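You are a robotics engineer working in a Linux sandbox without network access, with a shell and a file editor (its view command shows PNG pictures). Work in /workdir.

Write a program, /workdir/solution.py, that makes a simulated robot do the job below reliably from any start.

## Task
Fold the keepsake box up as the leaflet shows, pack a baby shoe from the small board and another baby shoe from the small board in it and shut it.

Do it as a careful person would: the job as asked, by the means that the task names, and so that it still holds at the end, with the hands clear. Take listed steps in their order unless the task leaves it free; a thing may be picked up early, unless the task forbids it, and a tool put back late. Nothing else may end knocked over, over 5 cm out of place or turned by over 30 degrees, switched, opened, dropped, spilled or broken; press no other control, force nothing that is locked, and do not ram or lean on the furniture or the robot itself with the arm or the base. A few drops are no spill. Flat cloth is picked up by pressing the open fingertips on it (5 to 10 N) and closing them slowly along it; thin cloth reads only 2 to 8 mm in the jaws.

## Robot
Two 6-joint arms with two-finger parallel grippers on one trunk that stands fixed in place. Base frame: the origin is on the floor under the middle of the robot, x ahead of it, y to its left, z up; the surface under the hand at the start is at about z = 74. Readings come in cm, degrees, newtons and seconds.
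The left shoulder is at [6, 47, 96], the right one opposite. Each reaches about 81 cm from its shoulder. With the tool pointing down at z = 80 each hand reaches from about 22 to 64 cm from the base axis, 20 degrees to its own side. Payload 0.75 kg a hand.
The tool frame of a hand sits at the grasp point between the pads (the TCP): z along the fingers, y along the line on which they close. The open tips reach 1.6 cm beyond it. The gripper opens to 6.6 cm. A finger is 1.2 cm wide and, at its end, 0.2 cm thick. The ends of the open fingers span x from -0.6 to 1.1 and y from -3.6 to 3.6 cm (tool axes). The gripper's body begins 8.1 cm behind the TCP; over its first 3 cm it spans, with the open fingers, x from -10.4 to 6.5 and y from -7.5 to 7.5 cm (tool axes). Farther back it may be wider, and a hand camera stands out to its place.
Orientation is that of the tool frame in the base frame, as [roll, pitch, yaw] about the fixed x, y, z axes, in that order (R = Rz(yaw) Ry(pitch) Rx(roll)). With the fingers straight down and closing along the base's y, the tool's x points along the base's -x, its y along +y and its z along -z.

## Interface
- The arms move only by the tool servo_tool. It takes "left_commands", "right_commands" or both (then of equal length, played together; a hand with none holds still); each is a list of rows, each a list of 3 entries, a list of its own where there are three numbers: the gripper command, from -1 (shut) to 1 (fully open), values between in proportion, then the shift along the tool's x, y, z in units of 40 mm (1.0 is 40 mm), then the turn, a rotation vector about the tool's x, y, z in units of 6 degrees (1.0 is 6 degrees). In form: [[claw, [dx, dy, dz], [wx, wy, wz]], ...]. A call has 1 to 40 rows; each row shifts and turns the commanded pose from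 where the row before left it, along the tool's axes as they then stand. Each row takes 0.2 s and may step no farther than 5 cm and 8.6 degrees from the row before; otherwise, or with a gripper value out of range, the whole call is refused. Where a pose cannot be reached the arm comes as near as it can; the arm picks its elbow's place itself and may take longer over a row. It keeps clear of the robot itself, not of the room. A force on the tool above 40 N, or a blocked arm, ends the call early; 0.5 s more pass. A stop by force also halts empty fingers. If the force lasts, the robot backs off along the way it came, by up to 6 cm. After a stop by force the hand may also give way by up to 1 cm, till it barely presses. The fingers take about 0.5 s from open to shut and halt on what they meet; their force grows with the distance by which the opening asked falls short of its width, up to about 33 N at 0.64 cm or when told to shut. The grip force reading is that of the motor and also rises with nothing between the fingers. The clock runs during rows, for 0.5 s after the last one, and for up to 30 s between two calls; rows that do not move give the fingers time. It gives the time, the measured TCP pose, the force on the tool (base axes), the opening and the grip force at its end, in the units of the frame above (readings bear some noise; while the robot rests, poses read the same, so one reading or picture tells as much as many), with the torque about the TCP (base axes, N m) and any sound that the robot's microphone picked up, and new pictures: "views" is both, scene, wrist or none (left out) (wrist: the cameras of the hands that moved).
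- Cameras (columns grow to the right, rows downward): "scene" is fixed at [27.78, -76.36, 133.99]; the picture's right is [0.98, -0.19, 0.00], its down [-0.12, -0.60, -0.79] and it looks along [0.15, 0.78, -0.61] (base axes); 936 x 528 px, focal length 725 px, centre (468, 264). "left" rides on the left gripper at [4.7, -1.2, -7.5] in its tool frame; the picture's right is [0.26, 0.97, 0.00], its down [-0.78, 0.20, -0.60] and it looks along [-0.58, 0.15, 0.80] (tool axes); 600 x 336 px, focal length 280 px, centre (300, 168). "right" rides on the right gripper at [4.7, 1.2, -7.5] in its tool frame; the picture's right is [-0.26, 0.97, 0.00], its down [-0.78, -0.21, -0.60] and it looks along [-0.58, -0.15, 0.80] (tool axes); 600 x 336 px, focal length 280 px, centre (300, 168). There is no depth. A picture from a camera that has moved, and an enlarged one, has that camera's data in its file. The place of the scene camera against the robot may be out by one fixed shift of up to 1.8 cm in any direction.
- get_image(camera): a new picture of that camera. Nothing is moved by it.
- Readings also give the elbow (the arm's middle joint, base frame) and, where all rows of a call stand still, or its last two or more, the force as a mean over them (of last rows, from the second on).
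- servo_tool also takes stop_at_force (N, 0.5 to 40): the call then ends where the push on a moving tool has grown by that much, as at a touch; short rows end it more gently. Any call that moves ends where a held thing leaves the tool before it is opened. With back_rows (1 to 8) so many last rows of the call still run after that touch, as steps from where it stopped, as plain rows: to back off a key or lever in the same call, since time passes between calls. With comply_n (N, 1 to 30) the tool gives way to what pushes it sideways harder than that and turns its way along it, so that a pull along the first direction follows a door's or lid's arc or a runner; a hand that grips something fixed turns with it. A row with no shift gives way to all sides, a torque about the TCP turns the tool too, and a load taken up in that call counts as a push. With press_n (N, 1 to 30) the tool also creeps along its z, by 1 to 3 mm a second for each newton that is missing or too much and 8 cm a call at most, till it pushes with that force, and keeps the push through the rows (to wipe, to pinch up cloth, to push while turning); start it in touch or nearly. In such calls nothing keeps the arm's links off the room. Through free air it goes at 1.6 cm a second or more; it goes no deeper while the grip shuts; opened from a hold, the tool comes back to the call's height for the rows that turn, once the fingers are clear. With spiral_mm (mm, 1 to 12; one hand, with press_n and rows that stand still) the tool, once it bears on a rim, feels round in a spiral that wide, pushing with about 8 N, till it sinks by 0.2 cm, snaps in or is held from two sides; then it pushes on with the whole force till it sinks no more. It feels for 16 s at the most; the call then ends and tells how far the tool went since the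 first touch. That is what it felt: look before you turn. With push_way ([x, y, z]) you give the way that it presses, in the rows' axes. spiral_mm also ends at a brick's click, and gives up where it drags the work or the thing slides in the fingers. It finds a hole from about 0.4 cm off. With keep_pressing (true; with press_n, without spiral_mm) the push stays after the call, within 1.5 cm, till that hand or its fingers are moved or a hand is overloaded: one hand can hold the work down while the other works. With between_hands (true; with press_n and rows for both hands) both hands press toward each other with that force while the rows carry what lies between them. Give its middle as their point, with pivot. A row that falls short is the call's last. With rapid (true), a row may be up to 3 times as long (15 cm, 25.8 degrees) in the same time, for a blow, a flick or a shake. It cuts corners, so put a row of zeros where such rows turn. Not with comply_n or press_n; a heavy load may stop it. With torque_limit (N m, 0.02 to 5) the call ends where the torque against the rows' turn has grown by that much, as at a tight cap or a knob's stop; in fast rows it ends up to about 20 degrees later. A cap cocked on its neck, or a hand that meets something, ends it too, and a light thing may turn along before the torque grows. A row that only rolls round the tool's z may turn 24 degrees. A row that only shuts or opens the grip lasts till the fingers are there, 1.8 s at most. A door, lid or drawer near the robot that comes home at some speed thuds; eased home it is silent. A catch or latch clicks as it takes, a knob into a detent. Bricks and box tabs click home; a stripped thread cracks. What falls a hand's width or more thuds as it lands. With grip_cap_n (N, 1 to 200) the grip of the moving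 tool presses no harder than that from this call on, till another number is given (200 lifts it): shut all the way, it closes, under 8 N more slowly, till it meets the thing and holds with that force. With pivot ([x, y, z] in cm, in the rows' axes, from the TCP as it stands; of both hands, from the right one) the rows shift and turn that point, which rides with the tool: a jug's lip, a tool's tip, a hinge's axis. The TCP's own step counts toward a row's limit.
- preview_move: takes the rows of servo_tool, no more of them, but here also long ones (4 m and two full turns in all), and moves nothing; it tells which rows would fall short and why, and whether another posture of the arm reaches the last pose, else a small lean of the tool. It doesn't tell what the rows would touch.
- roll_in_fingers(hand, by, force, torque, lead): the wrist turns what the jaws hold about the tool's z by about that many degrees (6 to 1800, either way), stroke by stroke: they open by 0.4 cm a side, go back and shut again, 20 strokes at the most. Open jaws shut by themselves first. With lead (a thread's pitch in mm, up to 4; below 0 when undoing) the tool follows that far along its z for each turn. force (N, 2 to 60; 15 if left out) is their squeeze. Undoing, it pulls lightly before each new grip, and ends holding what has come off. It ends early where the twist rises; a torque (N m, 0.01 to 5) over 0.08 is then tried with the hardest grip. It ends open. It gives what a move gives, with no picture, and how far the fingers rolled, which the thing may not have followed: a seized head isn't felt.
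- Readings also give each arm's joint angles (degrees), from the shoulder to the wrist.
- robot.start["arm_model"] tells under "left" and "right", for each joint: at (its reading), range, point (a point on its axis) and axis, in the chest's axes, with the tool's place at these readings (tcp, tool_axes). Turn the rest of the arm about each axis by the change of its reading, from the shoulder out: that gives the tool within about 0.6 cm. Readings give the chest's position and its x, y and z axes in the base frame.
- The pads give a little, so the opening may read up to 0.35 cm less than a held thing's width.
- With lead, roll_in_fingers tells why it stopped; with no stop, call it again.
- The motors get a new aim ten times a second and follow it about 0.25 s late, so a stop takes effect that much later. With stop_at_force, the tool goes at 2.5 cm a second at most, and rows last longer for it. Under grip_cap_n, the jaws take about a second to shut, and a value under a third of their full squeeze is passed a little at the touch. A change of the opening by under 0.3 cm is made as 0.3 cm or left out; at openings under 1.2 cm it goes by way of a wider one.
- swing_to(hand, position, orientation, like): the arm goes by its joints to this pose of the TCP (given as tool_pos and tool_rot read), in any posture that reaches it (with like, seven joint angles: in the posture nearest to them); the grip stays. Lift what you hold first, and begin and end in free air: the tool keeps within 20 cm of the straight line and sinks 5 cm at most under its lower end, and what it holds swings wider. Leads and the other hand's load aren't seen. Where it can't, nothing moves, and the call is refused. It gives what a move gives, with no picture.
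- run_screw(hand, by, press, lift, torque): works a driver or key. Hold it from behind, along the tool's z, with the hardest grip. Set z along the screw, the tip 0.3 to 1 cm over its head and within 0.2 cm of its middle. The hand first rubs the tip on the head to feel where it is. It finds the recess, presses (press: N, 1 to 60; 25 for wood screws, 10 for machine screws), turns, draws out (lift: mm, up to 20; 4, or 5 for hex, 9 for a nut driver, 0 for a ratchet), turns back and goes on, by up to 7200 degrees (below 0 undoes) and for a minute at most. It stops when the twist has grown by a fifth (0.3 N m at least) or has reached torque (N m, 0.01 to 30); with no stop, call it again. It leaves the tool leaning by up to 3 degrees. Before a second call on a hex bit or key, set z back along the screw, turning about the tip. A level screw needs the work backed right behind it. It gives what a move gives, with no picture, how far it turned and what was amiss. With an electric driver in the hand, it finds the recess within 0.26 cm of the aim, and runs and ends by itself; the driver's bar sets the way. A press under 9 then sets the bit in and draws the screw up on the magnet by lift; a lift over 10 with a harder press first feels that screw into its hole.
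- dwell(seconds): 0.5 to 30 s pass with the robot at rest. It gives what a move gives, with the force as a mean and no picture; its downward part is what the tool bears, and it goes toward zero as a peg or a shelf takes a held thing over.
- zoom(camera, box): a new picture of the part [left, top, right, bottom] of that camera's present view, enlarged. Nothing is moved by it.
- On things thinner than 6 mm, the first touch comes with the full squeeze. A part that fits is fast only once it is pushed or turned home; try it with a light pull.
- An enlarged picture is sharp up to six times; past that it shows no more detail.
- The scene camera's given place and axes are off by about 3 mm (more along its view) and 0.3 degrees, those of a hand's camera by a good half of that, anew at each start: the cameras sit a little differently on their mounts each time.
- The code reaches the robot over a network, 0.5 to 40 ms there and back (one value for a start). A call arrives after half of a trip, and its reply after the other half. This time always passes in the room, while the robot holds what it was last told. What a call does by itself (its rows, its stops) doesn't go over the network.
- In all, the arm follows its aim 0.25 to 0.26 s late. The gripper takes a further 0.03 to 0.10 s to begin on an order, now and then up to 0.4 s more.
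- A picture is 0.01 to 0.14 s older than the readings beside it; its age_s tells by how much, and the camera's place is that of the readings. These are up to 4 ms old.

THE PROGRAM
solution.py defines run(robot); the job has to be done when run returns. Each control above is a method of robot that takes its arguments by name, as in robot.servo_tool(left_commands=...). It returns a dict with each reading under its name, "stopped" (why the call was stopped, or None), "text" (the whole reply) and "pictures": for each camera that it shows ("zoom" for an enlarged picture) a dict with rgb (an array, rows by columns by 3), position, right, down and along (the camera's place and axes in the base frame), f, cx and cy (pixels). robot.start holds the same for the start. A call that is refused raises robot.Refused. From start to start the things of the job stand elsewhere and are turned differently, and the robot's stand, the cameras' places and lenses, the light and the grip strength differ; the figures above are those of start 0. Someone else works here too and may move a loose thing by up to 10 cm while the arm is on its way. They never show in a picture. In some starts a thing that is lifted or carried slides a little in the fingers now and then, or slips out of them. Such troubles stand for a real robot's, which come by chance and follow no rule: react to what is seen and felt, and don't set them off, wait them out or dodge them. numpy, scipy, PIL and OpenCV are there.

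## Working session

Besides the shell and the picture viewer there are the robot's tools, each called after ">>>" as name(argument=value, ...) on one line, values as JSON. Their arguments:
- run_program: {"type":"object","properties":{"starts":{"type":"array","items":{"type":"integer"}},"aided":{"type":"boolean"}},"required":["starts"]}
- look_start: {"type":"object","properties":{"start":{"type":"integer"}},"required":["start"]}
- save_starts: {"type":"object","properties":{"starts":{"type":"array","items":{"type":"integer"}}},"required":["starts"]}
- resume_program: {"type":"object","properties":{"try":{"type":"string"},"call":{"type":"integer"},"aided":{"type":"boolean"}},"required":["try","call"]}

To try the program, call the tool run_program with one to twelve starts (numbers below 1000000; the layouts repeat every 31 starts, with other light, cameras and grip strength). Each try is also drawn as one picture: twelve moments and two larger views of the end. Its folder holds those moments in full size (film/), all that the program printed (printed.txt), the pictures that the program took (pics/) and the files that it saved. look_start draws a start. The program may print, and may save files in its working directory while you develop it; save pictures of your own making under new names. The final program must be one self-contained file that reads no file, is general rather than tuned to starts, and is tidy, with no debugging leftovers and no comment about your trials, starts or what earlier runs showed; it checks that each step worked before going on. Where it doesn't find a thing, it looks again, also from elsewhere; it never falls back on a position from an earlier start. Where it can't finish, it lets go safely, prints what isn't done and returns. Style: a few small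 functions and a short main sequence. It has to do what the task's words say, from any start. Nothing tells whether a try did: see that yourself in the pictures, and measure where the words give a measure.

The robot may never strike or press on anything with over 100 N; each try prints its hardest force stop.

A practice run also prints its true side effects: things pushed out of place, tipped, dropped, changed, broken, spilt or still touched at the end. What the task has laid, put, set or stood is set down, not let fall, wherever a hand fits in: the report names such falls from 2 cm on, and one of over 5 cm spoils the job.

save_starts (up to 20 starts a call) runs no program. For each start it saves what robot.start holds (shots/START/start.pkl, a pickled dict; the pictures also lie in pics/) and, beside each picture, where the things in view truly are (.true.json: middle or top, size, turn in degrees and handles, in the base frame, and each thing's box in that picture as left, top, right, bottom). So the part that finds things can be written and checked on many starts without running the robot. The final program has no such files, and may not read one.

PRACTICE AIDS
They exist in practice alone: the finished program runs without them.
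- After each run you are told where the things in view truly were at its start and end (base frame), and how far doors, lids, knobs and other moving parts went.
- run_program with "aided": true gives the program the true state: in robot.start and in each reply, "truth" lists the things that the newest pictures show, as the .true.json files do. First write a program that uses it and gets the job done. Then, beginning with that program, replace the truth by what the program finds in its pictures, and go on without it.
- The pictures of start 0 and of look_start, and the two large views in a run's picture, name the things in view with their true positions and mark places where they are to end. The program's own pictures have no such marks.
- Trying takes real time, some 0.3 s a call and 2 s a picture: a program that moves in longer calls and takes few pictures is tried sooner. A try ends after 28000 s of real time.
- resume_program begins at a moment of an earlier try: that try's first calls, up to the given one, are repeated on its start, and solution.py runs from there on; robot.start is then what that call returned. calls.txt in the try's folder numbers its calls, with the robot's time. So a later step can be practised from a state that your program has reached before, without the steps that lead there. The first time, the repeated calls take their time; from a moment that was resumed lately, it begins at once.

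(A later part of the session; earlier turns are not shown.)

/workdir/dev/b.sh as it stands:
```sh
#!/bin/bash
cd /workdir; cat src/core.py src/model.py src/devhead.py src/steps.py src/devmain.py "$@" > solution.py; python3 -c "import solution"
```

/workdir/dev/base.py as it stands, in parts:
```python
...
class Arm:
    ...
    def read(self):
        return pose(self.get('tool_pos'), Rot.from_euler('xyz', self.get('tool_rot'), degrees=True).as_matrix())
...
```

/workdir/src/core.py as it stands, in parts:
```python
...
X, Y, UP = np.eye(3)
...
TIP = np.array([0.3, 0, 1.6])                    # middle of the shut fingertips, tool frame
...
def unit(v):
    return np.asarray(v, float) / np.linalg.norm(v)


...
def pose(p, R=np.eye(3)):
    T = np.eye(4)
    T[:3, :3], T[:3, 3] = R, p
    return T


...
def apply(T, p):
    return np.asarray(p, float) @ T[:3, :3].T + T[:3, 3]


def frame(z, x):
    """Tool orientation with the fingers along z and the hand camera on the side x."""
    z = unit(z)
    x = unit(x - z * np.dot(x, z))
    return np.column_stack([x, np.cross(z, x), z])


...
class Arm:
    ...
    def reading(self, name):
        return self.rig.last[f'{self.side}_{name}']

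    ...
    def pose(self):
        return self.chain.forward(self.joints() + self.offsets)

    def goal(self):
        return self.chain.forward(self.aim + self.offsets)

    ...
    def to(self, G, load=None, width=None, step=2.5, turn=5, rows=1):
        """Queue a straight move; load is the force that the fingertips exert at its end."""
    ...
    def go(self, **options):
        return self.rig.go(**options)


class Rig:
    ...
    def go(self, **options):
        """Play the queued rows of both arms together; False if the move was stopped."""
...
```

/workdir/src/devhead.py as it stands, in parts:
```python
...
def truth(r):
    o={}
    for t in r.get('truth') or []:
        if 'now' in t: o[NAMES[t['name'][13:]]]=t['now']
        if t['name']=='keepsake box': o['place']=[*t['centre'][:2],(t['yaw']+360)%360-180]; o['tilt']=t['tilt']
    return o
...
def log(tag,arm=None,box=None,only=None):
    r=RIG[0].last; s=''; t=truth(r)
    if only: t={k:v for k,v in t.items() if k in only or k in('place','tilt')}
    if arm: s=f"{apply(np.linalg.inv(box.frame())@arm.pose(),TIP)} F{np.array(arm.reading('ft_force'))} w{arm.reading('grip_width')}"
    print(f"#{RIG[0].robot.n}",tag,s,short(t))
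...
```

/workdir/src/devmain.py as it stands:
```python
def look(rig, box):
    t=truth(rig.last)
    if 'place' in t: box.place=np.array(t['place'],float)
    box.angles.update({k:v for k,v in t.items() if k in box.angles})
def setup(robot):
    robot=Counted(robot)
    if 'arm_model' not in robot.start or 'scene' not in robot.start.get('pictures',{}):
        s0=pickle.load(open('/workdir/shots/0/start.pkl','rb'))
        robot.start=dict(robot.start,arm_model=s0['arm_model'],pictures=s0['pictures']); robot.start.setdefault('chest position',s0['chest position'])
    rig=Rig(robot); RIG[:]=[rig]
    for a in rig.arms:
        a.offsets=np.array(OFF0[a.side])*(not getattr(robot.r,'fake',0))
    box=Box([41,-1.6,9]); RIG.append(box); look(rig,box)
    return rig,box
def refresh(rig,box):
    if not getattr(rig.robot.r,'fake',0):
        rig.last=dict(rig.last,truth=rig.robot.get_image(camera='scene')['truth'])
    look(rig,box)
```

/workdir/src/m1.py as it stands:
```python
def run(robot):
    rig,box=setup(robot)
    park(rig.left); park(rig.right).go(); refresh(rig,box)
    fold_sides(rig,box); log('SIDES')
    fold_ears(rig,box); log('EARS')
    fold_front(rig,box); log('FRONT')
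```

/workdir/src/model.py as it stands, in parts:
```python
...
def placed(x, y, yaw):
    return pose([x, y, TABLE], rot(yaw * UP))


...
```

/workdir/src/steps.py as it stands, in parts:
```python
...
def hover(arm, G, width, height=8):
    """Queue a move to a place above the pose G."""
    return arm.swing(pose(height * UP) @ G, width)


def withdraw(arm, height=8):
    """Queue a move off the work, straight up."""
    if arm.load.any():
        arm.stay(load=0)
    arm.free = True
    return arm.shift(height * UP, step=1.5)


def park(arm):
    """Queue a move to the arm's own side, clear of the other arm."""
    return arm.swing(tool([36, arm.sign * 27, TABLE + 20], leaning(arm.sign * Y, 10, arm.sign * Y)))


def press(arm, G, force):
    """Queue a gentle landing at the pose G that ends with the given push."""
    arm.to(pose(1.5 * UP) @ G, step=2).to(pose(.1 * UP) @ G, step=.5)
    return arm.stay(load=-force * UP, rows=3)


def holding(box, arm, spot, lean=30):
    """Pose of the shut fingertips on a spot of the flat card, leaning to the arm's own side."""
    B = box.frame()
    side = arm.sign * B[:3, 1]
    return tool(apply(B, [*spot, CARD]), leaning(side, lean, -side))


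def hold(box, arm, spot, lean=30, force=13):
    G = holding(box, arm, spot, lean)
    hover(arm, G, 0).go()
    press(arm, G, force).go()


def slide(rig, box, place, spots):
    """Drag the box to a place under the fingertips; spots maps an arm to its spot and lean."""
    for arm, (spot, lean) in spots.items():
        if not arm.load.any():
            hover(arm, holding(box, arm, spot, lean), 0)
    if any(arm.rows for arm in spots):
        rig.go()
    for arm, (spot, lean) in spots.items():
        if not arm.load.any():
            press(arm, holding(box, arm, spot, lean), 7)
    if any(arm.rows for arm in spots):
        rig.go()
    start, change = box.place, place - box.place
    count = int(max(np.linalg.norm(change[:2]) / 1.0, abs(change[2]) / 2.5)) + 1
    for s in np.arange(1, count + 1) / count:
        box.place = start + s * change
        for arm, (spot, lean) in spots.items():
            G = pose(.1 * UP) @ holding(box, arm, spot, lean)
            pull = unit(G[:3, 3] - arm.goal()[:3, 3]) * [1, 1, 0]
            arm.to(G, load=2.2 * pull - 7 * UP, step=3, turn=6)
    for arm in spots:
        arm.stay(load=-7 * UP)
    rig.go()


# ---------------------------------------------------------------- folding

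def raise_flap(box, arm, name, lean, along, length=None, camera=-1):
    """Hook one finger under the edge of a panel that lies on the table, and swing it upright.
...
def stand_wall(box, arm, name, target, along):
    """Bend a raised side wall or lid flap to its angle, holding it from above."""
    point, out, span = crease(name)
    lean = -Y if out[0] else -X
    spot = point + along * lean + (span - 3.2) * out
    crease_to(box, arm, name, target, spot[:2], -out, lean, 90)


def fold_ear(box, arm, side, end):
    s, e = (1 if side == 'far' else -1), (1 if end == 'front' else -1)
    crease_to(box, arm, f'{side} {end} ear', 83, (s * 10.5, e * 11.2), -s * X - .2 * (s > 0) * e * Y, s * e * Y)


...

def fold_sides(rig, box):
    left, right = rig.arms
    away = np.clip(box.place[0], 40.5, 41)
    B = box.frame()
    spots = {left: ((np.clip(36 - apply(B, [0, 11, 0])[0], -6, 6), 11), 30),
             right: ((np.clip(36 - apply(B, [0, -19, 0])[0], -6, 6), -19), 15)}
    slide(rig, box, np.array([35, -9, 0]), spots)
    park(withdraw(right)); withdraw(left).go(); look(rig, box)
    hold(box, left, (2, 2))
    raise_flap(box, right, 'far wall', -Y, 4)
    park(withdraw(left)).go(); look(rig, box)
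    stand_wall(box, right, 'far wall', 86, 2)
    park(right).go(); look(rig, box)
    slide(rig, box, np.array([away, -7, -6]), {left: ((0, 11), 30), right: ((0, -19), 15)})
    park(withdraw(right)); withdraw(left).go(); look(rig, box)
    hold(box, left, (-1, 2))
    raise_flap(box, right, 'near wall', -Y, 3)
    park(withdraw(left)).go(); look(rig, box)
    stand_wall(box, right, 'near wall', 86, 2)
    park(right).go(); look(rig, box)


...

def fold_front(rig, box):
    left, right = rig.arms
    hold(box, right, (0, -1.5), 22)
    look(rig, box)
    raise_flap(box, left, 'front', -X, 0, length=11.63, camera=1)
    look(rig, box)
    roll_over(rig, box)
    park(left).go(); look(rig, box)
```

```bash
cd /workdir; cat dev/e7.py; ls runs | tail -8; cat runs/018_start0/printed.txt | cut -c1-170 | head -70
```

```text
def run(robot):
    b=Bot(robot); L,R=b.L,b.R
    L.off=np.array(OFF0['left']); R.off=np.array(OFF0['right'])
    B=boxframe(robot.start); u,v=B[:3,0],B[:3,1]
    b.swing({R:R.at(tf(B,[0,-35,12]),frame(-UP,v))})
    b.pic('scene')
    L.width=0
    RL=frame(-UP-.6*v+.1*u,u)
    b.swing({L:L.at(tf(B,[5,4,10]),RL)})
    b.press(L,tf(B,[5,4,.3]),RL,14)
    R.width=6.6; fg=1
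    def P(r,a): return tf(B,[-8.15-r*np.cos(np.radians(a)),-3,r*np.sin(np.radians(a))])
    def log(t): print(t,tf(np.linalg.inv(B),R.tip(fg)),np.array(R.get('ft_force')),brief(b.last)[:20])
    def ori(ty,tx,yaw): return rotv(yaw*UP)@rotv(-ty*v)@rotv(tx*u)@frame(-UP,-u)
    def G(p,Rr): return pose(p-Rr@[-.2,3.3,TIP],Rr)   # vertex A (+v side)
    print(ori(10,20,0))
    F=5
    for k in range(2):
        B=boxframe(b.last)
        Rr=ori(10,0,-10)
        p=P(6.2,0)
        b.swing({R:R.at(p+5*UP,Rr,fg)})
        b.press(R,p,Rr,2,fg); log('down')
        b.go({R:G(P(5.5,0),Rr)},step=.3,load=-2*UP+2*u); log('edge')
        b.play({R:[R.goal()]*3},load=-2*UP+F*u); log('push')
        for tx in (8,16,24):
            b.go({R:G(P(5.5,0)+UP*np.sin(np.radians(tx)),ori(10,tx,-10))},turn=2,load=-1*UP+F*u); log(f'roll{tx}')
        save(f'a{k}',b.near(P(5.5,0),4))
        b.go({R:G(P(5.5,0)+UP*.4,ori(18,24,3))},turn=2); log('yaw')
        save(f'b{k}',b.near(P(5.5,0),4))
        for a in (5,8,12,16,20,25,30,40,50):
            d=unit(P(0,0)-P(1,a))
            b.go({R:G(P(5.5,a),ori(18,24,3))},step=.3,load=d*(6 if a<25 else 5 if a<45 else 2)+UP*min(a/4,3)); log(f'arc{a}')
            if hinges(b.last)['right side']<2 and a>8: break
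        if hinges(b.last)['right side']>10: break
        b.shift(R,3*UP,load=0*UP)
    else: return
    Rr=ori(10,24,0)
    R.width=6.6
    b.go({R:R.at(P(5,60),Rr,fg)},step=.5,load=2*u); log('in')
    for a,t in ((90,0),(90,20),(120,0),(120,5),(135,0)):
        d=unit(P(1,a+90)-P(0,0))
        b.go({R:[R.at(P(4.5,x),Rr,fg) for x in range(60,a+1,15)]},step=.7,load=4*d); log(f'fold{a}')
        if t: b.last=robot.dwell(seconds=t); log('dwell')
        b.go({R:[R.at(P(5,x),Rr,fg) for x in range(a,30,-15)]+[R.at(P(5.5,30),Rr,fg)]},step=.7,load=0*d); log(f'back')
    b.last=robot.dwell(seconds=25); log('dwell')
    b.last=robot.dwell(seconds=30); log('dwell')
012_start0
013_start0
014_start0
015_start0
016_start0
017_start0
018_start0
019_start0
[[ 0.21 -0.97  0.11]
 [-0.92 -0.15  0.36]
 [-0.34 -0.17 -0.93]]
down [-14.14  -2.96   0.13] [ 0.6 -1.4  8.4]  ([41.0, -1.6, 74.1]
edge [-14.16  -2.97   0.13] [-4.9 -2.3  7.9]  ([41.0, -1.6, 74.1]
push [-13.67  -3.15   0.18] [-6.4 -2.   0.7] rs=0.3 ([41.0, -1.6,
roll8 [-13.68  -3.15   0.19] [-3.2  1.8 -0.2] rs=1.6 ([41.0, -1.6,
roll16 [-13.61  -3.18   0.28] [-2.9  1.9 -1.6] rs=2.5 ([41.0, -1.6,
roll24 [-13.6   -3.28   0.36] [-2.7  2.6 -0.7] rs=1.8 ([41.0, -1.6,
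yaw [-13.63  -3.24   0.36] [-5.3 -3.   3.3] rs=1.7 ([41.1, -1.6,
arc5 [-13.6   -3.23   0.38] [-6.7 -3.1 -0.9] rs=1.8 ([41.1, -1.6,
arc8 [-13.53  -3.32   0.49] [-5.3 -1.7 -3.4] rs=2.8 ([41.1, -1.6,
arc12 [-13.47  -3.35   0.79] [-5.2 -2.7 -4. ] rs=6.0 ([41.1, -1.6,
arc16 [-13.37  -3.43   1.07] [-6.2 -1.2 -4.8] rs=8.8 ([41.2, -1.6,
arc20 [-13.26  -3.48   1.4 ] [-5.6 -1.8 -5.1] rs=12.1 ([41.2, -1.6
arc25 [-13.19  -3.56   1.83] [-3.9 -1.6 -3.7] rs=13.8 ls=0.8 bw=0.
arc30 [-13.14  -3.58   2.04] [-4.5 -2.  -5.6] rs=14.7 ls=1.2 bw=0.
arc40 [-12.87  -3.64   2.68] [-5.5 -2.8 -4.4] rs=21.6 ls=1.3 bw=0.
arc50 [-12.25  -3.48   3.48] [-4.7 -4.1 -3.2] rs=36.0 ls=1.3 ([41.
in [-10.1   -2.9    4.56] [-0.3 -1.5  0.6] rs=13.8 ls=1.3 ([41.
fold90 [-7.14 -3.22  4.82] [-2.3 -1.7  0. ] ls=1.3 rs=13.8 ([41.
back [-12.87  -2.82   2.7 ] [ 1.6  1.4 -1.4] rs=13.8 ls=1.3 ([41.
fold90 [-7.29 -3.34  4.87] [-1.4 -2.8  0.3] ls=1.3 rs=13.8 ([41.
dwell [-7.11 -3.3   4.83] [ 0.  -0.7  1.2] ls=1.2 rs=13.8 ([41.
back [-12.94  -2.97   2.73] [1.  2.5 0.1] rs=13.8 ls=1.2 ([41.
fold120 [-5.3  -3.44  4.03] [-1.6 -1.   1.1] ls=1.2 rs=13.8 ([41.
back [-12.73  -3.04   2.99] [ 1.1  2.5 -1.1] rs=13.8 ls=1.2 ([41.
fold120 [-5.56 -3.43  3.73] [-1.9 -2.   1.1] ls=1.2 rs=13.8 ([41.
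dwell [-5.41 -3.41  3.72] [-1.6 -1.4 -0.2] ls=1.2 rs=13.8 ([41.
back [-13.07  -3.01   2.66] [ 1.1  2.5 -0.9] rs=13.8 ls=1.2 ([41.
fold135 [-4.69 -3.38  3.  ] [-3.1 -1.   0.5] ls=1.2 rs=13.8 ([41.
back [-12.9   -2.95   2.76] [ 2.   2.  -1.2] rs=13.8 ls=1.2 ([41.
dwell [-13.03  -2.94   2.94] [ 0.6  1.4 -0.6] rs=13.8 ls=1.2 ([41.
dwell [-13.03  -2.87   3.13] [-0.2  0.1  0. ] rs=13.8 ls=1.1 ([41.
```

```bash
cd /workdir; python3 - <<'E'
s=open('src/steps.py').read()
a=s.index('def fold_sides'); b=s.index('def fold_front')
s=s[:a]+'''def drag(rig, box, place, front=11):
    left, right = rig.arms
    B = box.frame()
    spots = {arm: ((np.clip(38 - apply(B, [0, v, 0])[0], -6, 6), v), 15) for arm, v in ((left, front), (right, -19))}
    slide(rig, box, np.array(place, float), spots)
    park(withdraw(right)); park(withdraw(left)).go(); look(rig, box); log('slid')


def fold_sides(rig, box):
    left, right = rig.arms
    drag(rig, box, [35, -9, 0])
    hold(box, left, (1, 2))
    raise_flap(box, right, 'far wall', -Y, 4)
    park(withdraw(left)).go(); look(rig, box)
    stand_wall(box, right, 'far wall', 86, 0)
    park(right).go(); look(rig, box)
    drag(rig, box, [40.5, -7, -6])
    hold(box, right, (-1, -2), 22)
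    raise_flap(box, left, 'near wall', Y, 4)
    park(left); park(withdraw(right)).go(); look(rig, box)
    stand_wall(box, right, 'near wall', 86, 0)
    park(right).go(); look(rig, box)


def fold_ears(rig, box):
    left, right = rig.arms
    drag(rig, box, [35.5, -8, 0])
    for arm, other, end, v in ((right, left, 'back', 11), (left, right, 'front', -17)):
        hold(box, other, (0, v), 15, 9)
        look(rig, box)
        for side in ('far', 'near'):
            fold_ear(box, arm, side, end)
        park(arm); park(withdraw(other)).go()
    look(rig, box)


'''+s[b:]
open('src/steps.py','w').write(s)
E
dev/b.sh src/m1.py; python3 dev/fake.py 2>&1 | tail -40
```

```text
!! 10 raise_flap:427<fold_sides:529 right finger1 leaflet -0.1
!! 11 raise_flap:428<fold_sides:529 right rail leaflet -0.4
!! 12 raise_flap:429<fold_sides:529 right rail leaflet -0.4
!! 35 raise_flap:427<fold_sides:535 hands 2.4 L.cam R.rail row4/6
!! 36 raise_flap:428<fold_sides:535 left pitch 15
!! 37 raise_flap:429<fold_sides:535 left pitch 14
!! 38 raise_flap:433<fold_sides:535 left pitch 15
!! 39 raise_flap:433<fold_sides:535 left pitch 18
Traceback (most recent call last):
  File "/workdir/dev/fake.py", line 74, in <module>
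    with contextlib.redirect_stdout(io.StringIO()) as o: S.run(f)
                                                         ~~~~~^^^
  File "/workdir/solution.py", line 585, in run
    fold_ears(rig,box); log('EARS')
    ~~~~~~~~~^^^^^^^^^
  File "/workdir/solution.py", line 548, in fold_ears
    fold_ear(box, arm, side, end)
    ~~~~~~~~^^^^^^^^^^^^^^^^^^^^^
  File "/workdir/solution.py", line 478, in fold_ear
    crease_to(box, arm, f'{side} {end} ear', 83, (s * 10.5, e * 11.2), -s * X - .2 * (s > 0) * e * Y, s * e * Y)
    ~~~~~~~~~^^^^^^^^^^^^^^^^^^^^^^^^^^^^^^^^^^^^^^^^^^^^^^^^^^^^^^^^^^^^^^^^^^^^^^^^^^^^^^^^^^^^^^^^^^^^^^^^^^^
  File "/workdir/solution.py", line 459, in crease_to
    arm.to(box.frame(name, angle) @ grip, turn=6)
    ~~~~~~^^^^^^^^^^^^^^^^^^^^^^^^^^^^^^^^^^^^^^^
  File "/workdir/solution.py", line 181, in to
    raise Failure(f'the {self.side} hand cannot reach {np.round(G[:3, 3])}')
solution.Failure: the left hand cannot reach [41. -2. 78.]
```

```bash
cd /workdir; python3 - <<'E'
s=open('src/steps.py').read()
s=s.replace("drag(rig, box, [35.5, -8, 0])","drag(rig, box, [35.5, -4.5, 0])")
s=s.replace("""    hold(box, right, (0, -1.5), 22)""","""    drag(rig, box, [39, -8.5, 0], 15)
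    hold(box, right, (0, -1.5), 22)""")
s=s.replace("raise_flap(box, left, 'near wall', Y, 4)","raise_flap(box, left, 'near wall', Y, 3)").replace("[40.5, -7, -6]","[40.5, -9, -6]")
open('src/steps.py','w').write(s)
E
dev/b.sh src/m1.py; python3 dev/fake.py 2>&1 | tail -40
```

```text
!! 10 raise_flap:427<fold_sides:529 right finger1 leaflet -0.1
!! 11 raise_flap:428<fold_sides:529 right rail leaflet -0.4
!! 12 raise_flap:429<fold_sides:529 right rail leaflet -0.4
!! 34 raise_flap:426<fold_sides:535 hands 1.6 L.cam R.rail row5/10
!! 35 raise_flap:427<fold_sides:535 left rail near stand x=18.8 z=82.5; hands 1.3 L.cam R.rail row4/6
!! 36 raise_flap:428<fold_sides:535 hands 2.2 L.cam R.rail row0/12
!! 37 raise_flap:429<fold_sides:535 left pitch 17
!! 43 raise_flap:433<fold_sides:535 hands 1.9 L.cam R.cam row3/4
!! 44 raise_flap:435<fold_sides:535 hands 2.4 L.finger-1 R.cam row3/9
!! 86 raise_flap:427<fold_front:558 left finger1 in shoe zone y=17.8 z=77.7
!! 94 raise_flap:433<fold_front:558 hands 0.7 L.finger-1 R.cam row6/7
!! 95 raise_flap:435<fold_front:558 hands 1.4 L.finger-1 R.cam row0/13
!! 102 roll_over:504<fold_front:560 hands 2.1 L.finger-1 R.cam row5/6
!! 103 roll_over:506<fold_front:560 hands 1.3 L.rail R.cam row7/40
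!! 105 roll_over:508<fold_front:560 left reach 58.0
!! 106 roll_over:508<fold_front:560 left reach 59.3
!! 107 roll_over:508<fold_front:560 left reach 59.0
!! 108 roll_over:511<fold_front:560 left reach 58.7
!! 109 roll_over:512<fold_front:560 left reach 58.0
!! 110 roll_over:513<fold_front:560 left reach 59.3
!! 111 fold_front:561 left reach 58.6
calls 111 time 363.09999999999997 #111 FRONT   None
```

```bash
cd /workdir; sed -i "s/hold(box, right, (-1, -2), 22)/hold(box, right, (0, -2.5), 28)/; s/\[40.5, -9, -6\]/[41, -8.5, -5]/" src/steps.py
cat > src/m1.py <<'E'
def run(robot):
    rig,box=setup(robot)
    park(rig.left); park(rig.right).go(); refresh(rig,box)
    fold_sides(rig,box); log('SIDES')
    fold_ears(rig,box); log('EARS')
E
dev/b.sh src/m1.py; python3 dev/fake.py 2>&1 | tail -40
```

```text
!! 10 raise_flap:427<fold_sides:529 right finger1 leaflet -0.1
!! 11 raise_flap:428<fold_sides:529 right rail leaflet -0.4
!! 12 raise_flap:429<fold_sides:529 right rail leaflet -0.4
!! 37 raise_flap:429<fold_sides:535 left pitch 17
calls 77 time 275.1 #77 EARS   None
```

>>> run_program(starts=[0], aided=true)

```text
start 0: the program crashed; ended at 40 s after 8 calls; force stops 0; side effects: keepsake is still touched; picture: runs/020_start0/film.png
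truly, at the start (base frame, cm): keepsake box middle [41.0, -1.6, 74.1], turned -171.0 degrees; baby shoe middle [44.2, 27.9, 76.2], turned -68.0 degrees; keepsake box inside top [41.0, -1.8, 74.3], turned -171.0 degrees; baby shoe middle [30.9, 23.5, 76.2], turned -73.0 degrees; keepsake box right side middle [30.2, -3.4, 74.1], turned to -0.0 degrees (shut 90.0, open 0.0); keepsake box right back ear middle [32.0, -14.0, 74.1], turned to 0.0 degrees (shut 90.0, open 0.0); keepsake box back wall middle [42.8, -12.4, 74.1], turned to -0.0 degrees (shut 90.0, open 0.0); keepsake box right front ear middle [28.5, 7.2, 74.1], turned to -0.0 degrees (shut 90.0, open 0.0); keepsake box right lid wing middle [34.9, -24.6, 74.1], turned to 0.0 degrees (shut 90.0, open 0.0); keepsake box lid middle [44.5, -22.6, 74.1], turned to 0.0 degrees (shut 90.0, open 0.0); keepsake box front wall middle [39.2, 9.2, 74.1], turned to -0.0 degrees (shut 90.0, open 0.0); keepsake box left side middle [51.8, 0.2, 74.1], turned to -0.0 degrees (shut 90.0, open 0.0); keepsake box left back ear middle [53.5, -10.4, 74.1], turned to 0.0 degrees (shut 90.0, open 0.0); keepsake box wall top middle [38.7, 12.2, 74.1], turned to -0.0 degrees (shut 90.0, open 0.0); small board middle [37.5, 25.8, 74.2], turned -71.0 degrees; keepsake box inner wall middle [38.2, 15.2, 74.1], turned to -0.0 degrees (shut 90.0, open 0.0)
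truly, at the end (base frame, cm): keepsake box middle [38.0, -7.7, 74.1], turned -171.0 degrees; baby shoe middle [44.2, 27.9, 76.2], turned -68.0 degrees; keepsake box inside top [38.0, -7.9, 74.3], turned -171.0 degrees; baby shoe middle [30.9, 23.5, 76.2], turned -73.0 degrees; keepsake box front wall middle [36.4, 3.1, 74.1], turned to 0.0 degrees (shut 90.0, open 0.0); keepsake box left side middle [48.8, -6.1, 74.2], turned to 0.0 degrees (shut 90.0, open 0.0); keepsake box left back ear middle [50.4, -16.7, 74.2], turned to 0.0 degrees (shut 90.0, open 0.0); keepsake box wall top middle [35.9, 6.1, 74.2], turned to 0.4 degrees (shut 90.0, open 0.0); keepsake box right side middle [27.2, -9.3, 74.2], turned to 0.0 degrees (shut 90.0, open 0.0); keepsake box left front ear middle [47.2, 4.5, 74.2], turned to 0.1 degrees (shut 90.0, open 0.0); keepsake box back wall middle [39.6, -18.5, 74.1], turned to 0.0 degrees (shut 90.0, open 0.0); keepsake box right front ear middle [25.6, 1.3, 74.2], turned to 0.1 degrees (shut 90.0, open 0.0); keepsake box inner wall middle [35.5, 9.2, 74.2], turned to -0.0 degrees (shut 90.0, open 0.0); keepsake box right back ear middle [28.8, -20.0, 74.2], turned to 0.0 degrees (shut 90.0, open 0.0); keepsake box left lid wing middle [50.9, -27.7, 74.2], turned to 0.2 degrees (shut 90.0, open 0.0); keepsake box lid middle [41.2, -28.8, 74.1], turned to -0.0 degrees (shut 90.0, open 0.0)
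truly, parts that move: keepsake box right side turns from 90 (shut) to 0 (open) degrees: -0 at the start, -0 to -0 on the way, 0 at the end; keepsake box right back ear turns from 90 (shut) to 0 (open) degrees: 0 at the start, 0 to 0 on the way, 0 at the end; keepsake box back wall turns from 90 (shut) to 0 (open) degrees: -0 at the start, -0 to -0 on the way, 0 at the end; keepsake box right front ear turns from 90 (shut) to 0 (open) degrees: -0 at the start, -0 to 0.1 on the way, 0.1 at the end; keepsake box right lid wing turns from 90 (shut) to 0 (open) degrees: 0 at the start, 0 to 0 on the way, 0 at the end; keepsake box lid turns from 90 (shut) to 0 (open) degrees: 0 at the start, 0 to 0 on the way, -0 at the end; keepsake box front wall turns from 90 (shut) to 0 (open) degrees: -0 at the start, -0 to -0 on the way, 0 at the end; keepsake box left side turns from 90 (shut) to 0 (open) degrees: -0 at the start, -0 to -0 on the way, 0 at the end
#5 slid   [38.0, -7.7, 9.0]
Traceback (most recent call last):
  File "solution.py", line 585, in run
    fold_sides(rig,box); log('SIDES')
    ~~~~~~~~~~^^^^^^^^^
  File "solution.py", line 529, in fold_sides
    raise_flap(box, right, 'far wall', -Y, 4)
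    ~~~~~~~~~~^^^^^^^^^^^^^^^^^^^^^^^^^^^^^^^
  File "solution.py", line 426, in raise_flap
    press(arm, G, 1.5).go(); log('down', arm, box, [name])
    ~~~~~^^^^^^^^^^^^^
  File "solution.py", line 358, in press
    arm.to(pose(1.5 * UP) @ G, step=2).to(pose(.1 * UP) @ G, step=.5)
    ~~~~~~~~~~~~~~~~~~~~~~~~~~~~~~~~~~~~~^^^^^^^^^^^^^^^^^^^^^^^^^^^^
  File "solution.py", line 181, in to
    raise Failure(f'the {self.side} hand cannot reach {np.round(G[:3, 3])}')
<run_path>.Failure: the right hand cannot reach [ 50. -11.  76.]
```

View /workdir/runs/020_start0/film.png

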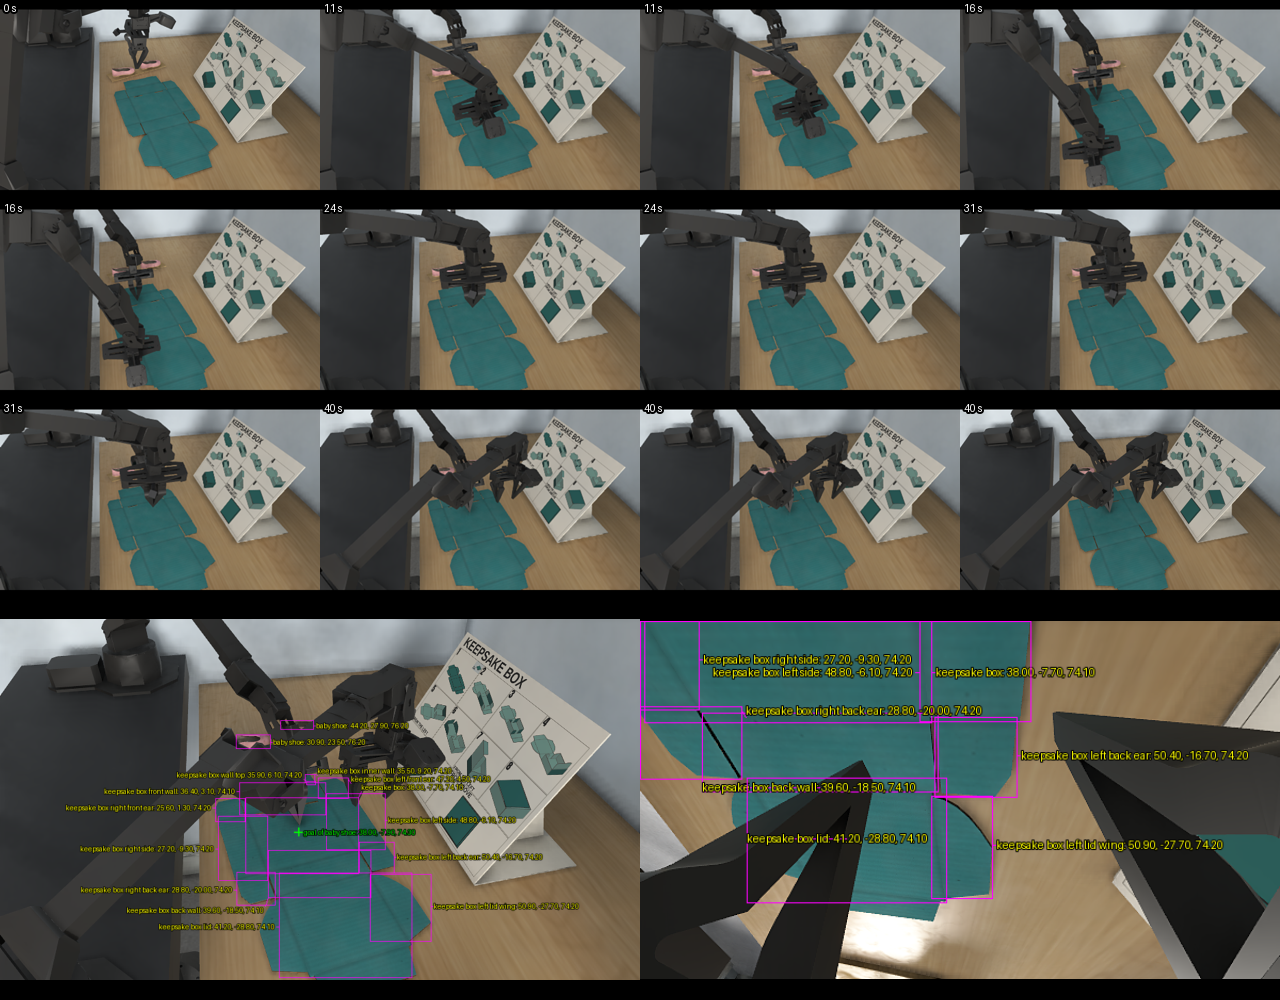

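```bash
cd /workdir; cut -c1-250 runs/020_start0/calls.txt | head -20
```

```text
1 3.8 s servo_tool
2 10.8 s servo_tool
3 13.3 s servo_tool
4 16.1 s servo_tool
5 24.5 s servo_tool
6 31.5 s servo_tool
7 34.2 s servo_tool
8 40.4 s servo_tool
```

```bash
cd /workdir; cat > src/x1.py <<'E'
def run(robot):
    rig,box=setup(robot); left,right=rig.arms
    park(rig.left); park(rig.right).go(); refresh(rig,box)
    def lg(t):
        B=np.linalg.inv(placed(*truth(rig.last)['place']))
        print(t,truth(rig.last)['place'],box.place,*[f"{a.side} {apply(B@a.pose(),TIP)} err{apply(a.pose(),TIP)-apply(a.goal(),TIP)} F{np.array(a.reading('ft_force'))}" for a in rig.arms])
    for F,place in ((7,[35,-9,0]),(11,[41,-8,-5]),(9,[35,-4,0])):
        look(rig,box)
        spots={left:((0,11),15),right:((-3,-19),15)}
        for arm,(spot,lean) in spots.items(): hover(arm,holding(box,arm,spot,lean),0)
        rig.go(); lg('hover')
        for arm,(spot,lean) in spots.items(): press(arm,holding(box,arm,spot,lean),F)
        rig.go(); lg('press')
        start,change=box.place,np.array(place)-box.place
        for k in range(3):
          for s in (k+np.arange(1,4)/3)/3:
            box.place=start+s*change
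            for arm,(spot,lean) in spots.items():
                G=pose(.1*UP)@holding(box,arm,spot,lean)
                pull=unit(G[:3,3]-arm.goal()[:3,3])*[1,1,0]
                arm.to(G,load=.3*F*pull-F*UP,step=3,turn=6)
          rig.go(); lg('mid')
        withdraw(left); withdraw(right).go(); lg('up')
E
dev/b.sh src/x1.py
```

```text
(no output)
```

>>> run_program(starts=[0], aided=true)

```text
start 0: the program ran to its end; ended at 38 s after 19 calls; force stops 0; side effects: none; picture: runs/021_start0/film.png
truly, at the start (base frame, cm): keepsake box middle [41.0, -1.6, 74.1], turned -171.0 degrees; baby shoe middle [44.2, 27.9, 76.2], turned -68.0 degrees; keepsake box inside top [41.0, -1.8, 74.3], turned -171.0 degrees; baby shoe middle [30.9, 23.5, 76.2], turned -73.0 degrees; keepsake box right side middle [30.2, -3.4, 74.1], turned to -0.0 degrees (shut 90.0, open 0.0); keepsake box right back ear middle [32.0, -14.0, 74.1], turned to 0.0 degrees (shut 90.0, open 0.0); keepsake box back wall middle [42.8, -12.4, 74.1], turned to -0.0 degrees (shut 90.0, open 0.0); keepsake box right front ear middle [28.5, 7.2, 74.1], turned to -0.0 degrees (shut 90.0, open 0.0); keepsake box right lid wing middle [34.9, -24.6, 74.1], turned to 0.0 degrees (shut 90.0, open 0.0); keepsake box lid middle [44.5, -22.6, 74.1], turned to 0.0 degrees (shut 90.0, open 0.0); keepsake box front wall middle [39.2, 9.2, 74.1], turned to -0.0 degrees (shut 90.0, open 0.0); keepsake box left side middle [51.8, 0.2, 74.1], turned to -0.0 degrees (shut 90.0, open 0.0); keepsake box left back ear middle [53.5, -10.4, 74.1], turned to 0.0 degrees (shut 90.0, open 0.0); keepsake box wall top middle [38.7, 12.2, 74.1], turned to -0.0 degrees (shut 90.0, open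 0.0); small board middle [37.5, 25.8, 74.2], turned -71.0 degrees; keepsake box inner wall middle [38.2, 15.2, 74.1], turned to -0.0 degrees (shut 90.0, open 0.0)
truly, at the end (base frame, cm): keepsake box middle [36.0, -4.5, 74.2], turned -180.0 degrees; baby shoe middle [44.2, 27.9, 76.2], turned -68.0 degrees; keepsake box front wall middle [36.0, 6.4, 74.1], turned to -0.0 degrees (shut 90.0, open 0.0); keepsake box wall top middle [36.0, 9.5, 74.2], turned to 1.0 degrees (shut 90.0, open 0.0); keepsake box lid middle [36.1, -25.8, 74.1], turned to 0.0 degrees (shut 90.0, open 0.0); keepsake box inner wall middle [35.9, 12.6, 74.2], turned to 0.0 degrees (shut 90.0, open 0.0); keepsake box right lid wing middle [26.2, -26.2, 74.2], turned to 0.2 degrees (shut 90.0, open 0.0); keepsake box back wall middle [36.0, -15.4, 74.2], turned to -0.0 degrees (shut 90.0, open 0.0); keepsake box right front ear middle [25.1, 6.2, 74.2], turned to 0.1 degrees (shut 90.0, open 0.0); keepsake box right back ear middle [25.1, -15.3, 74.2], turned to 0.0 degrees (shut 90.0, open 0.0); keepsake box left front ear middle [46.9, 6.3, 74.2], turned to 0.1 degrees (shut 90.0, open 0.0); keepsake box lid flap middle [36.1, -35.8, 74.2], turned to 0.2 degrees (shut 90.0, open 0.0); keepsake box left lid wing middle [45.9, -26.1, 74.2], turned to 0.2 degrees (shut 90.0, open 0.0); keepsake box right side middle [25.1, -4.5, 74.2], turned to 0.1 degrees (shut 90.0, open 0.0); keepsake box left side middle [46.9, -4.5, 74.2], turned to 0.1 degrees (shut 90.0, open 0.0); keepsake box left back ear middle [46.9, -15.2, 74.2], turned to -0.0 degrees (shut 90.0, open 0.0)
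truly, parts that move: keepsake box right side turns from 90 (shut) to 0 (open) degrees: -0 at the start, -0 to 0.1 on the way, 0.1 at the end; keepsake box right back ear turns from 90 (shut) to 0 (open) degrees: 0 at the start, 0 to 0 on the way, 0 at the end; keepsake box back wall turns from 90 (shut) to 0 (open) degrees: -0 at the start, -0.1 to -0 on the way, -0 at the end; keepsake box right front ear turns from 90 (shut) to 0 (open) degrees: -0 at the start, -0 to 0.1 on the way, 0.1 at the end; keepsake box right lid wing turns from 90 (shut) to 0 (open) degrees: 0 at the start, 0 to 0.2 on the way, 0.2 at the end; keepsake box lid turns from 90 (shut) to 0 (open) degrees: 0 at the start, 0 to 0.1 on the way, 0 at the end; keepsake box front wall turns from 90 (shut) to 0 (open) degrees: -0 at the start, -0 to -0 on the way, -0 at the end; keepsake box left side turns from 90 (shut) to 0 (open) degrees: -0 at the start, -0 to 0.1 on the way, 0.1 at the end
7.0] [39.  -4.1  6. ] left [-0.1 11.1  0.5] err[0.8 0.7 0.1] F[ 0.5  6.1 11.4] right [ -4.8 -19.6   0.3] err[-0.3 -0.2 -0.1] F[2.6 1.3 1.7]
mid [38.7, -5.6, 5.0] [37.  -6.5  3. ] left [-0.1 10.9  0.5] err[1.2 0.8 0.1] F[ 2.6  6.9 11.7] right [ -5.9 -19.9   0.3] err[-0.4 -0.3 -0.1] F[2.5 0.9 2. ]
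mid [37.4, -8.0, 3.0] [35. -9.  0.] left [-0.4 10.8  0.5] err[1.4 0.7 0.1] F[ 1.6  5.6 12.4] right [ -6.9 -19.9   0.3] err[-0.4 -0.2 -0.1] F[1.9 1.3 1.2]
up [37.1, -8.3, 4.0] [35. -9.  0.] left [-1.1 10.9  8. ] err[0. 0. 0.] F[ 0.9  0.3 -2.3] right [ -6.3 -19.3   8.8] err[0. 0. 0.] F[ 0.1 -1.  -2.3]
hover [37.1, -8.3, 4.0] [37.1 -8.3  4. ] left [-0.1 10.7  8.5] err[0. 0. 0.] F[ 1.3 -1.1 -1.1] right [ -3.2 -19.    8.1] err[0. 0. 0.] F[-0.6 -0.3  0.4]
press [37.1, -8.4, 4.0] [37.1 -8.3  4. ] left [-0.1 11.1  0.5] err[-0.1  0.   0.1] F[ 0.7 -3.1 12.3] right [ -2.9 -18.8   0.3] err[ 0.1  0.1 -0.1] F[ 2.1  1.  11.5]
mid [38.0, -8.7, 3.0] [38.4 -8.2  1. ] left [-0.1 11.1  0.5] err[-0.9 -0.5  0.1] F[-6.9  2.8 15.7] right [ -3.  -18.2   0.3] err[ 0.2  0.2 -0.1] F[-1.7 -2.1  0.6]
mid [39.1, -8.8, 1.0] [39.7 -8.1 -2. ] left [ 0.  11.   0.5] err[-1.2 -0.7  0.1] F[-8.4  2.7 14.6] right [ -3.1 -18.1   0.3] err[ 0.3  0.  -0.1] F[-2.1 -2.   7.4]
mid [40.2, -8.8, -2.0] [41. -8. -5.] left [ 0.1 11.   0.5] err[-1.3 -0.8  0.1] F[-10.1   4.   15.9] right [ -2.9 -18.1   0.3] err[ 0.3 -0.1 -0.1] F[-2.7 -4.4 11.9]
up [40.4, -8.7, -2.0] [41. -8. -5.] left [ 0.9 11.7  7.9] err[0. 0. 0.] F[-0.2 -0.2 -1.9] right [ -3.3 -18.1   8.5] err[0. 0. 0.] F[ 0.9 -0.2 -2.2]
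hover [40.4, -8.7, -2.0] [40.4 -8.7 -2. ] left [-0.1 10.9  8.4] err[0. 0. 0.] F[ 3.  -3.4 -0.6] right [ -3.1 -18.8   8.1] err[0. 0. 0.] F[-2.  -0.7  0.6]
press [40.4, -8.7, -2.0] [40.4 -8.7 -2. ] left [ 0.  10.9  0.6] err[ 0.  -0.1  0.2] F[ 0.8 -2.  12.1] right [ -3.  -19.    0.3] err[-0.  -0.  -0.1] F[ 1.6  2.2 10.6]
mid [39.0, -7.3, -2.0] [38.6 -7.1 -1.3] left [-0.4 11.3  0.6] err[0.2 0.1 0.2] F[ 3.9 -3.6  5.4] right [ -3.3 -19.    0.4] err[-0.2 -0.1 -0. ] F[ 1.3 -0.2 -0.8]
mid [37.5, -6.0, -1.0] [36.8 -5.6 -0.7] left [-0.5 11.5  0.6] err[0.3 0.1 0.2] F[ 4.3 -3.7  5.3] right [ -3.7 -18.9   0.4] err[-0.1 -0.3 -0. ] F[ 2.1 -1.2  2.5]
mid [36.0, -4.5, 0.0] [35. -4.  0.] left [-0.8 11.8  0.5] err[0.2 0.3 0.1] F[ 3.5 -3.6  4.3] right [ -4.  -18.8   0.3] err[ 0.  -0.3 -0.1] F[ 3.6 -1.1  3.1]
up [36.0, -4.5, 0.0] [35. -4.  0.] left [-0.7 11.7  8.6] err[0. 0. 0.] F[ 0.4  0.  -1.9] right [ -3.8 -18.7   8.5] err[0. 0. 0.] F[ 0.   0.3 -0.9]
```

```bash
cd /workdir; python3 - <<'E'
s=open('src/steps.py').read()
a=s.index('def slide'); b=s.index('# ---------------------------------------------------------------- folding')
s=s[:a]+'''def slide(rig, box, place, spots, force=12):
    """Drag the box to a place under the fingertips; spots maps an arm to its spot and lean."""
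    for arm, (spot, lean) in spots.items():
        hover(arm, holding(box, arm, spot, lean), 0)
    rig.go()
    for arm, (spot, lean) in spots.items():
        press(arm, holding(box, arm, spot, lean), force)
    rig.go()
    start, change = box.place, place - box.place
    count = int(max(np.linalg.norm(change[:2]) / 3, abs(change[2]) / 8)) + 1
    lead = {arm: np.zeros(3) for arm in spots}
    for s in [*np.arange(1, count + 1) / count, 1]:
        box.place = start + s * change
        goals = {arm: pose(.1 * UP) @ holding(box, arm, *spots[arm]) for arm in spots}
        for arm, G in goals.items():
            arm.to(pose(lead[arm]) @ G, rows=4)
        rig.go()
        for arm, G in goals.items():
            lead[arm] += np.clip(apply(G, TIP) - apply(arm.pose(), TIP), -1, 1) * [1, 1, 0]
    for arm in spots:
        arm.to(pose((apply(arm.pose(), TIP) - apply(arm.goal(), TIP)) * [1, 1, 0]) @ arm.goal())


'''+s[b:]
s=s.replace("""    B = box.frame()
    spots = {arm: ((np.clip(38 - apply(B, [0, v, 0])[0], -6, 6), v), 15) for arm, v in ((left, front), (right, -19))}
    slide(rig, box, np.array(place, float), spots)
    park(withdraw(right)); park(withdraw(left)).go(); look(rig, box); log('slid')""","""    for _ in range(3):
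        if np.all(np.abs(box.place - place) < [.8, 1.2, 3.5]):
            return
        B = box.frame()
        spots = {arm: ((np.clip(38 - apply(B, [0, v, 0])[0], -6, 6), v), 15) for arm, v in ((left, front), (right, -19))}
        slide(rig, box, np.array(place, float), spots)
        park(withdraw(right)); park(withdraw(left)).go(); look(rig, box); log('slid')""")
open('src/steps.py','w').write(s)
E
dev/b.sh src/m1.py; python3 dev/fake.py 2>&1 | tail -40
```

```text
!! 15 raise_flap:425<fold_sides:530 right finger1 leaflet -0.1
!! 16 raise_flap:426<fold_sides:530 right rail leaflet -0.4
!! 17 raise_flap:427<fold_sides:530 right rail leaflet -0.4
!! 46 raise_flap:427<fold_sides:536 left pitch 17
calls 90 time 289.0 #90 EARS   None
```

>>> run_program(starts=[0], aided=true)

```text
start 0: the program crashed; ended at 251 s after 82 calls; force stops 0; side effects: keepsake front is still touched; picture: runs/022_start0/film.png
truly, at the start (base frame, cm): keepsake box middle [41.0, -1.6, 74.1], turned -171.0 degrees; baby shoe middle [44.2, 27.9, 76.2], turned -68.0 degrees; keepsake box inside top [41.0, -1.8, 74.3], turned -171.0 degrees; baby shoe middle [30.9, 23.5, 76.2], turned -73.0 degrees; keepsake box right side middle [30.2, -3.4, 74.1], turned to -0.0 degrees (shut 90.0, open 0.0); keepsake box right back ear middle [32.0, -14.0, 74.1], turned to 0.0 degrees (shut 90.0, open 0.0); keepsake box back wall middle [42.8, -12.4, 74.1], turned to -0.0 degrees (shut 90.0, open 0.0); keepsake box right front ear middle [28.5, 7.2, 74.1], turned to -0.0 degrees (shut 90.0, open 0.0); keepsake box right lid wing middle [34.9, -24.6, 74.1], turned to 0.0 degrees (shut 90.0, open 0.0); keepsake box lid middle [44.5, -22.6, 74.1], turned to 0.0 degrees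 (shut 90.0, open 0.0); keepsake box front wall middle [39.2, 9.2, 74.1], turned to -0.0 degrees (shut 90.0, open 0.0); keepsake box left side middle [51.8, 0.2, 74.1], turned to -0.0 degrees (shut 90.0, open 0.0); keepsake box left back ear middle [53.5, -10.4, 74.1], turned to 0.0 degrees (shut 90.0, open 0.0); keepsake box wall top middle [38.7, 12.2, 74.1], turned to -0.0 degrees (shut 90.0, open 0.0); small board middle [37.5, 25.8, 74.2], turned -71.0 degrees; keepsake box inner wall middle [38.2, 15.2, 74.1], turned to -0.0 degrees (shut 90.0, open 0.0)
truly, at the end (base frame, cm): keepsake box middle [36.3, -4.9, 74.1], turned -179.0 degrees; baby shoe middle [44.2, 27.9, 76.2], turned -68.0 degrees; keepsake box inside top [36.3, -5.1, 74.3], turned -179.0 degrees; baby shoe middle [30.9, 23.5, 76.2], turned -73.0 degrees; keepsake box front wall middle [36.2, 6.0, 74.1], turned to -0.0 degrees (shut 90.0, open 0.0); keepsake box wall top middle [36.1, 9.1, 74.1], turned to 0.9 degrees (shut 90.0, open 0.0); keepsake box inner wall middle [36.1, 12.1, 74.2], turned to 0.0 degrees (shut 90.0, open 0.0); keepsake box right front ear middle [25.3, 5.7, 74.2], turned to 0.1 degrees (shut 90.0, open 0.0); keepsake box left front ear middle [47.1, 6.0, 74.2], turned to 0.1 degrees (shut 90.0, open 0.0); keepsake box right side middle [25.4, -5.1, 74.2], turned to 0.0 degrees (shut 90.0, open 0.0); keepsake box left side middle [47.3, -4.8, 74.2], turned to 0.2 degrees (shut 90.0, open 0.0); small board middle [37.5, 25.8, 74.2], turned -71.0 degrees; keepsake box lid middle [36.7, -26.3, 74.1], turned to 0.0 degrees (shut 90.0, open 0.0); keepsake box back wall middle [36.5, -15.9, 74.2], turned to -0.0 degrees (shut 90.0, open 0.0); keepsake box right lid wing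 middle [26.8, -26.7, 74.2], turned to 0.3 degrees (shut 90.0, open 0.0); keepsake box lid flap middle [36.8, -36.2, 74.2], turned to 0.1 degrees (shut 90.0, open 0.0)
truly, parts that move: keepsake box right side turns from 90 (shut) to 0 (open) degrees: -0 at the start, -0 to 7.1 on the way, 0 at the end; keepsake box right back ear turns from 90 (shut) to 0 (open) degrees: 0 at the start, 0 to 0 on the way, 0 at the end; keepsake box back wall turns from 90 (shut) to 0 (open) degrees: -0 at the start, -0.2 to 0.1 on the way, -0 at the end; keepsake box right front ear turns from 90 (shut) to 0 (open) degrees: -0 at the start, -0 to 0.1 on the way, 0.1 at the end; keepsake box right lid wing turns from 90 (shut) to 0 (open) degrees: 0 at the start, 0 to 0.3 on the way, 0.3 at the end; keepsake box lid turns from 90 (shut) to 0 (open) degrees: 0 at the start, -0.1 to 0.1 on the way, 0 at the end; keepsake box front wall turns from 90 (shut) to 0 (open) degrees: -0 at the start, -0.1 to 0.2 on the way, -0 at the end; keepsake box left side turns from 90 (shut) to 0 (open) degrees: -0 at the start, -0 to 0.2 on the way, 0.2 at the end
6.61 top=1 [35.6, -9.6, 3.0]
#41 clamp [ 8.2 -0.1  2.1] F[ 3.9  3.5 -1.8] w0.0  [35.7, -9.7, 3.0]
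#42 peak121 [7. 0. 2.] F[ 1.7  2.3 -2. ] w0.0  [35.7, -9.7, 3.0]
#43 rest [ 8.2  0.  10.1] F[ 1.2  0.3 -1.8] w3.0  [35.7, -9.7, 3.0]
#51 slid  top=1 [40.4, -9.0, -2.0]
#55 down [-11.3   4.2   0.6] F[-1.2  1.1 10.8] w6.57  [40.3, -9.0, -2.0]
#56 edge [-10.3   3.9   0.6] F[-6.7  1.6  0.6] w6.61  [40.4, -9.1, -2.0]
#57 roll [-9.7  4.2  0.9] F[-2.4 -3.3 -2.8] w6.61 nw=2 [40.4, -9.1, -2.0]
#58 yaw [-9.8  3.5  1.2] F[-5.3  1.8 -0.6] w6.61 nw=2 [40.5, -9.1, -2.0]
#59 arc15 [-9.7  3.7  1.7] F[-5.  -0.4 -3.2] w6.61 nw=7 top=1 [40.5, -9.1, -2.0]
#60 arc30 [-6.8  4.5  3.7] F[ 0.3 -1.  -2. ] w6.61 top=1 [40.6, -9.1, -2.0]
#61 arc45 [-6.5  4.6  4.5] F[-0.2 -0.1 -1.2] w6.61 top=1 [40.5, -9.1, -2.0]
#62 arc58 [-5.7  4.3  5.3] F[-2.4  2.9  1.7] w6.61 top=1 [40.5, -9.2, -2.0]
#63 arc72 [-4.4  4.3  5. ] F[-2.8  3.9  0.3] w6.61 top=1 [40.5, -9.2, -2.0]
#64 arc90 [-2.5  4.6  4.1] F[-2.7  4.1  0.4] w6.61 top=1 [40.5, -9.2, -2.0]
#69 clamp [-8.2  0.1  2.4] F[-2.2 -1.9 -0.2] w0.0  [40.5, -9.2, -2.0]
#70 peak121 [-6.9  0.   2.1] F[-3.5 -2.1  1.5] w0.0  [40.5, -9.2, -2.0]
#71 rest [-8.3  0.  10.2] F[-0.3  0.6 -2.2] w2.96  [40.5, -9.2, -2.0]
#72 SIDES  top=1 [40.5, -9.2, -2.0]
#80 slid   [36.3, -4.9, 1.0]
Traceback (most recent call last):
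  File "solution.py", line 587, in run
    fold_ears(rig,box); log('EARS')
    ~~~~~~~~~^^^^^^^^^
  File "solution.py", line 549, in fold_ears
    fold_ear(box, arm, side, end)
    ~~~~~~~~^^^^^^^^^^^^^^^^^^^^^
  File "solution.py", line 476, in fold_ear
    crease_to(box, arm, f'{side} {end} ear', 83, (s * 10.5, e * 11.2), -s * X - .2 * (s > 0) * e * Y, s * e * Y)
    ~~~~~~~~~^^^^^^^^^^^^^^^^^^^^^^^^^^^^^^^^^^^^^^^^^^^^^^^^^^^^^^^^^^^^^^^^^^^^^^^^^^^^^^^^^^^^^^^^^^^^^^^^^^^
  File "solution.py", line 452, in crease_to
    hover(arm, pose(middle) @ jaws, OPEN * .7).go()
    ~~~~~^^^^^^^^^^^^^^^^^^^^^^^^^^^^^^^^^^^^^
  File "solution.py", line 340, in hover
    return arm.swing(pose(height * UP) @ G, width)
           ~~~~~~~~~^^^^^^^^^^^^^^^^^^^^^^^^^^^^^^
  File "solution.py", line 195, in swing
    raise Failure(f'the {self.side} hand cannot reach {np.round(G[:3, 3])}')
<run_path>.Failure: the right hand cannot reach [ 49. -16.  82.]
```

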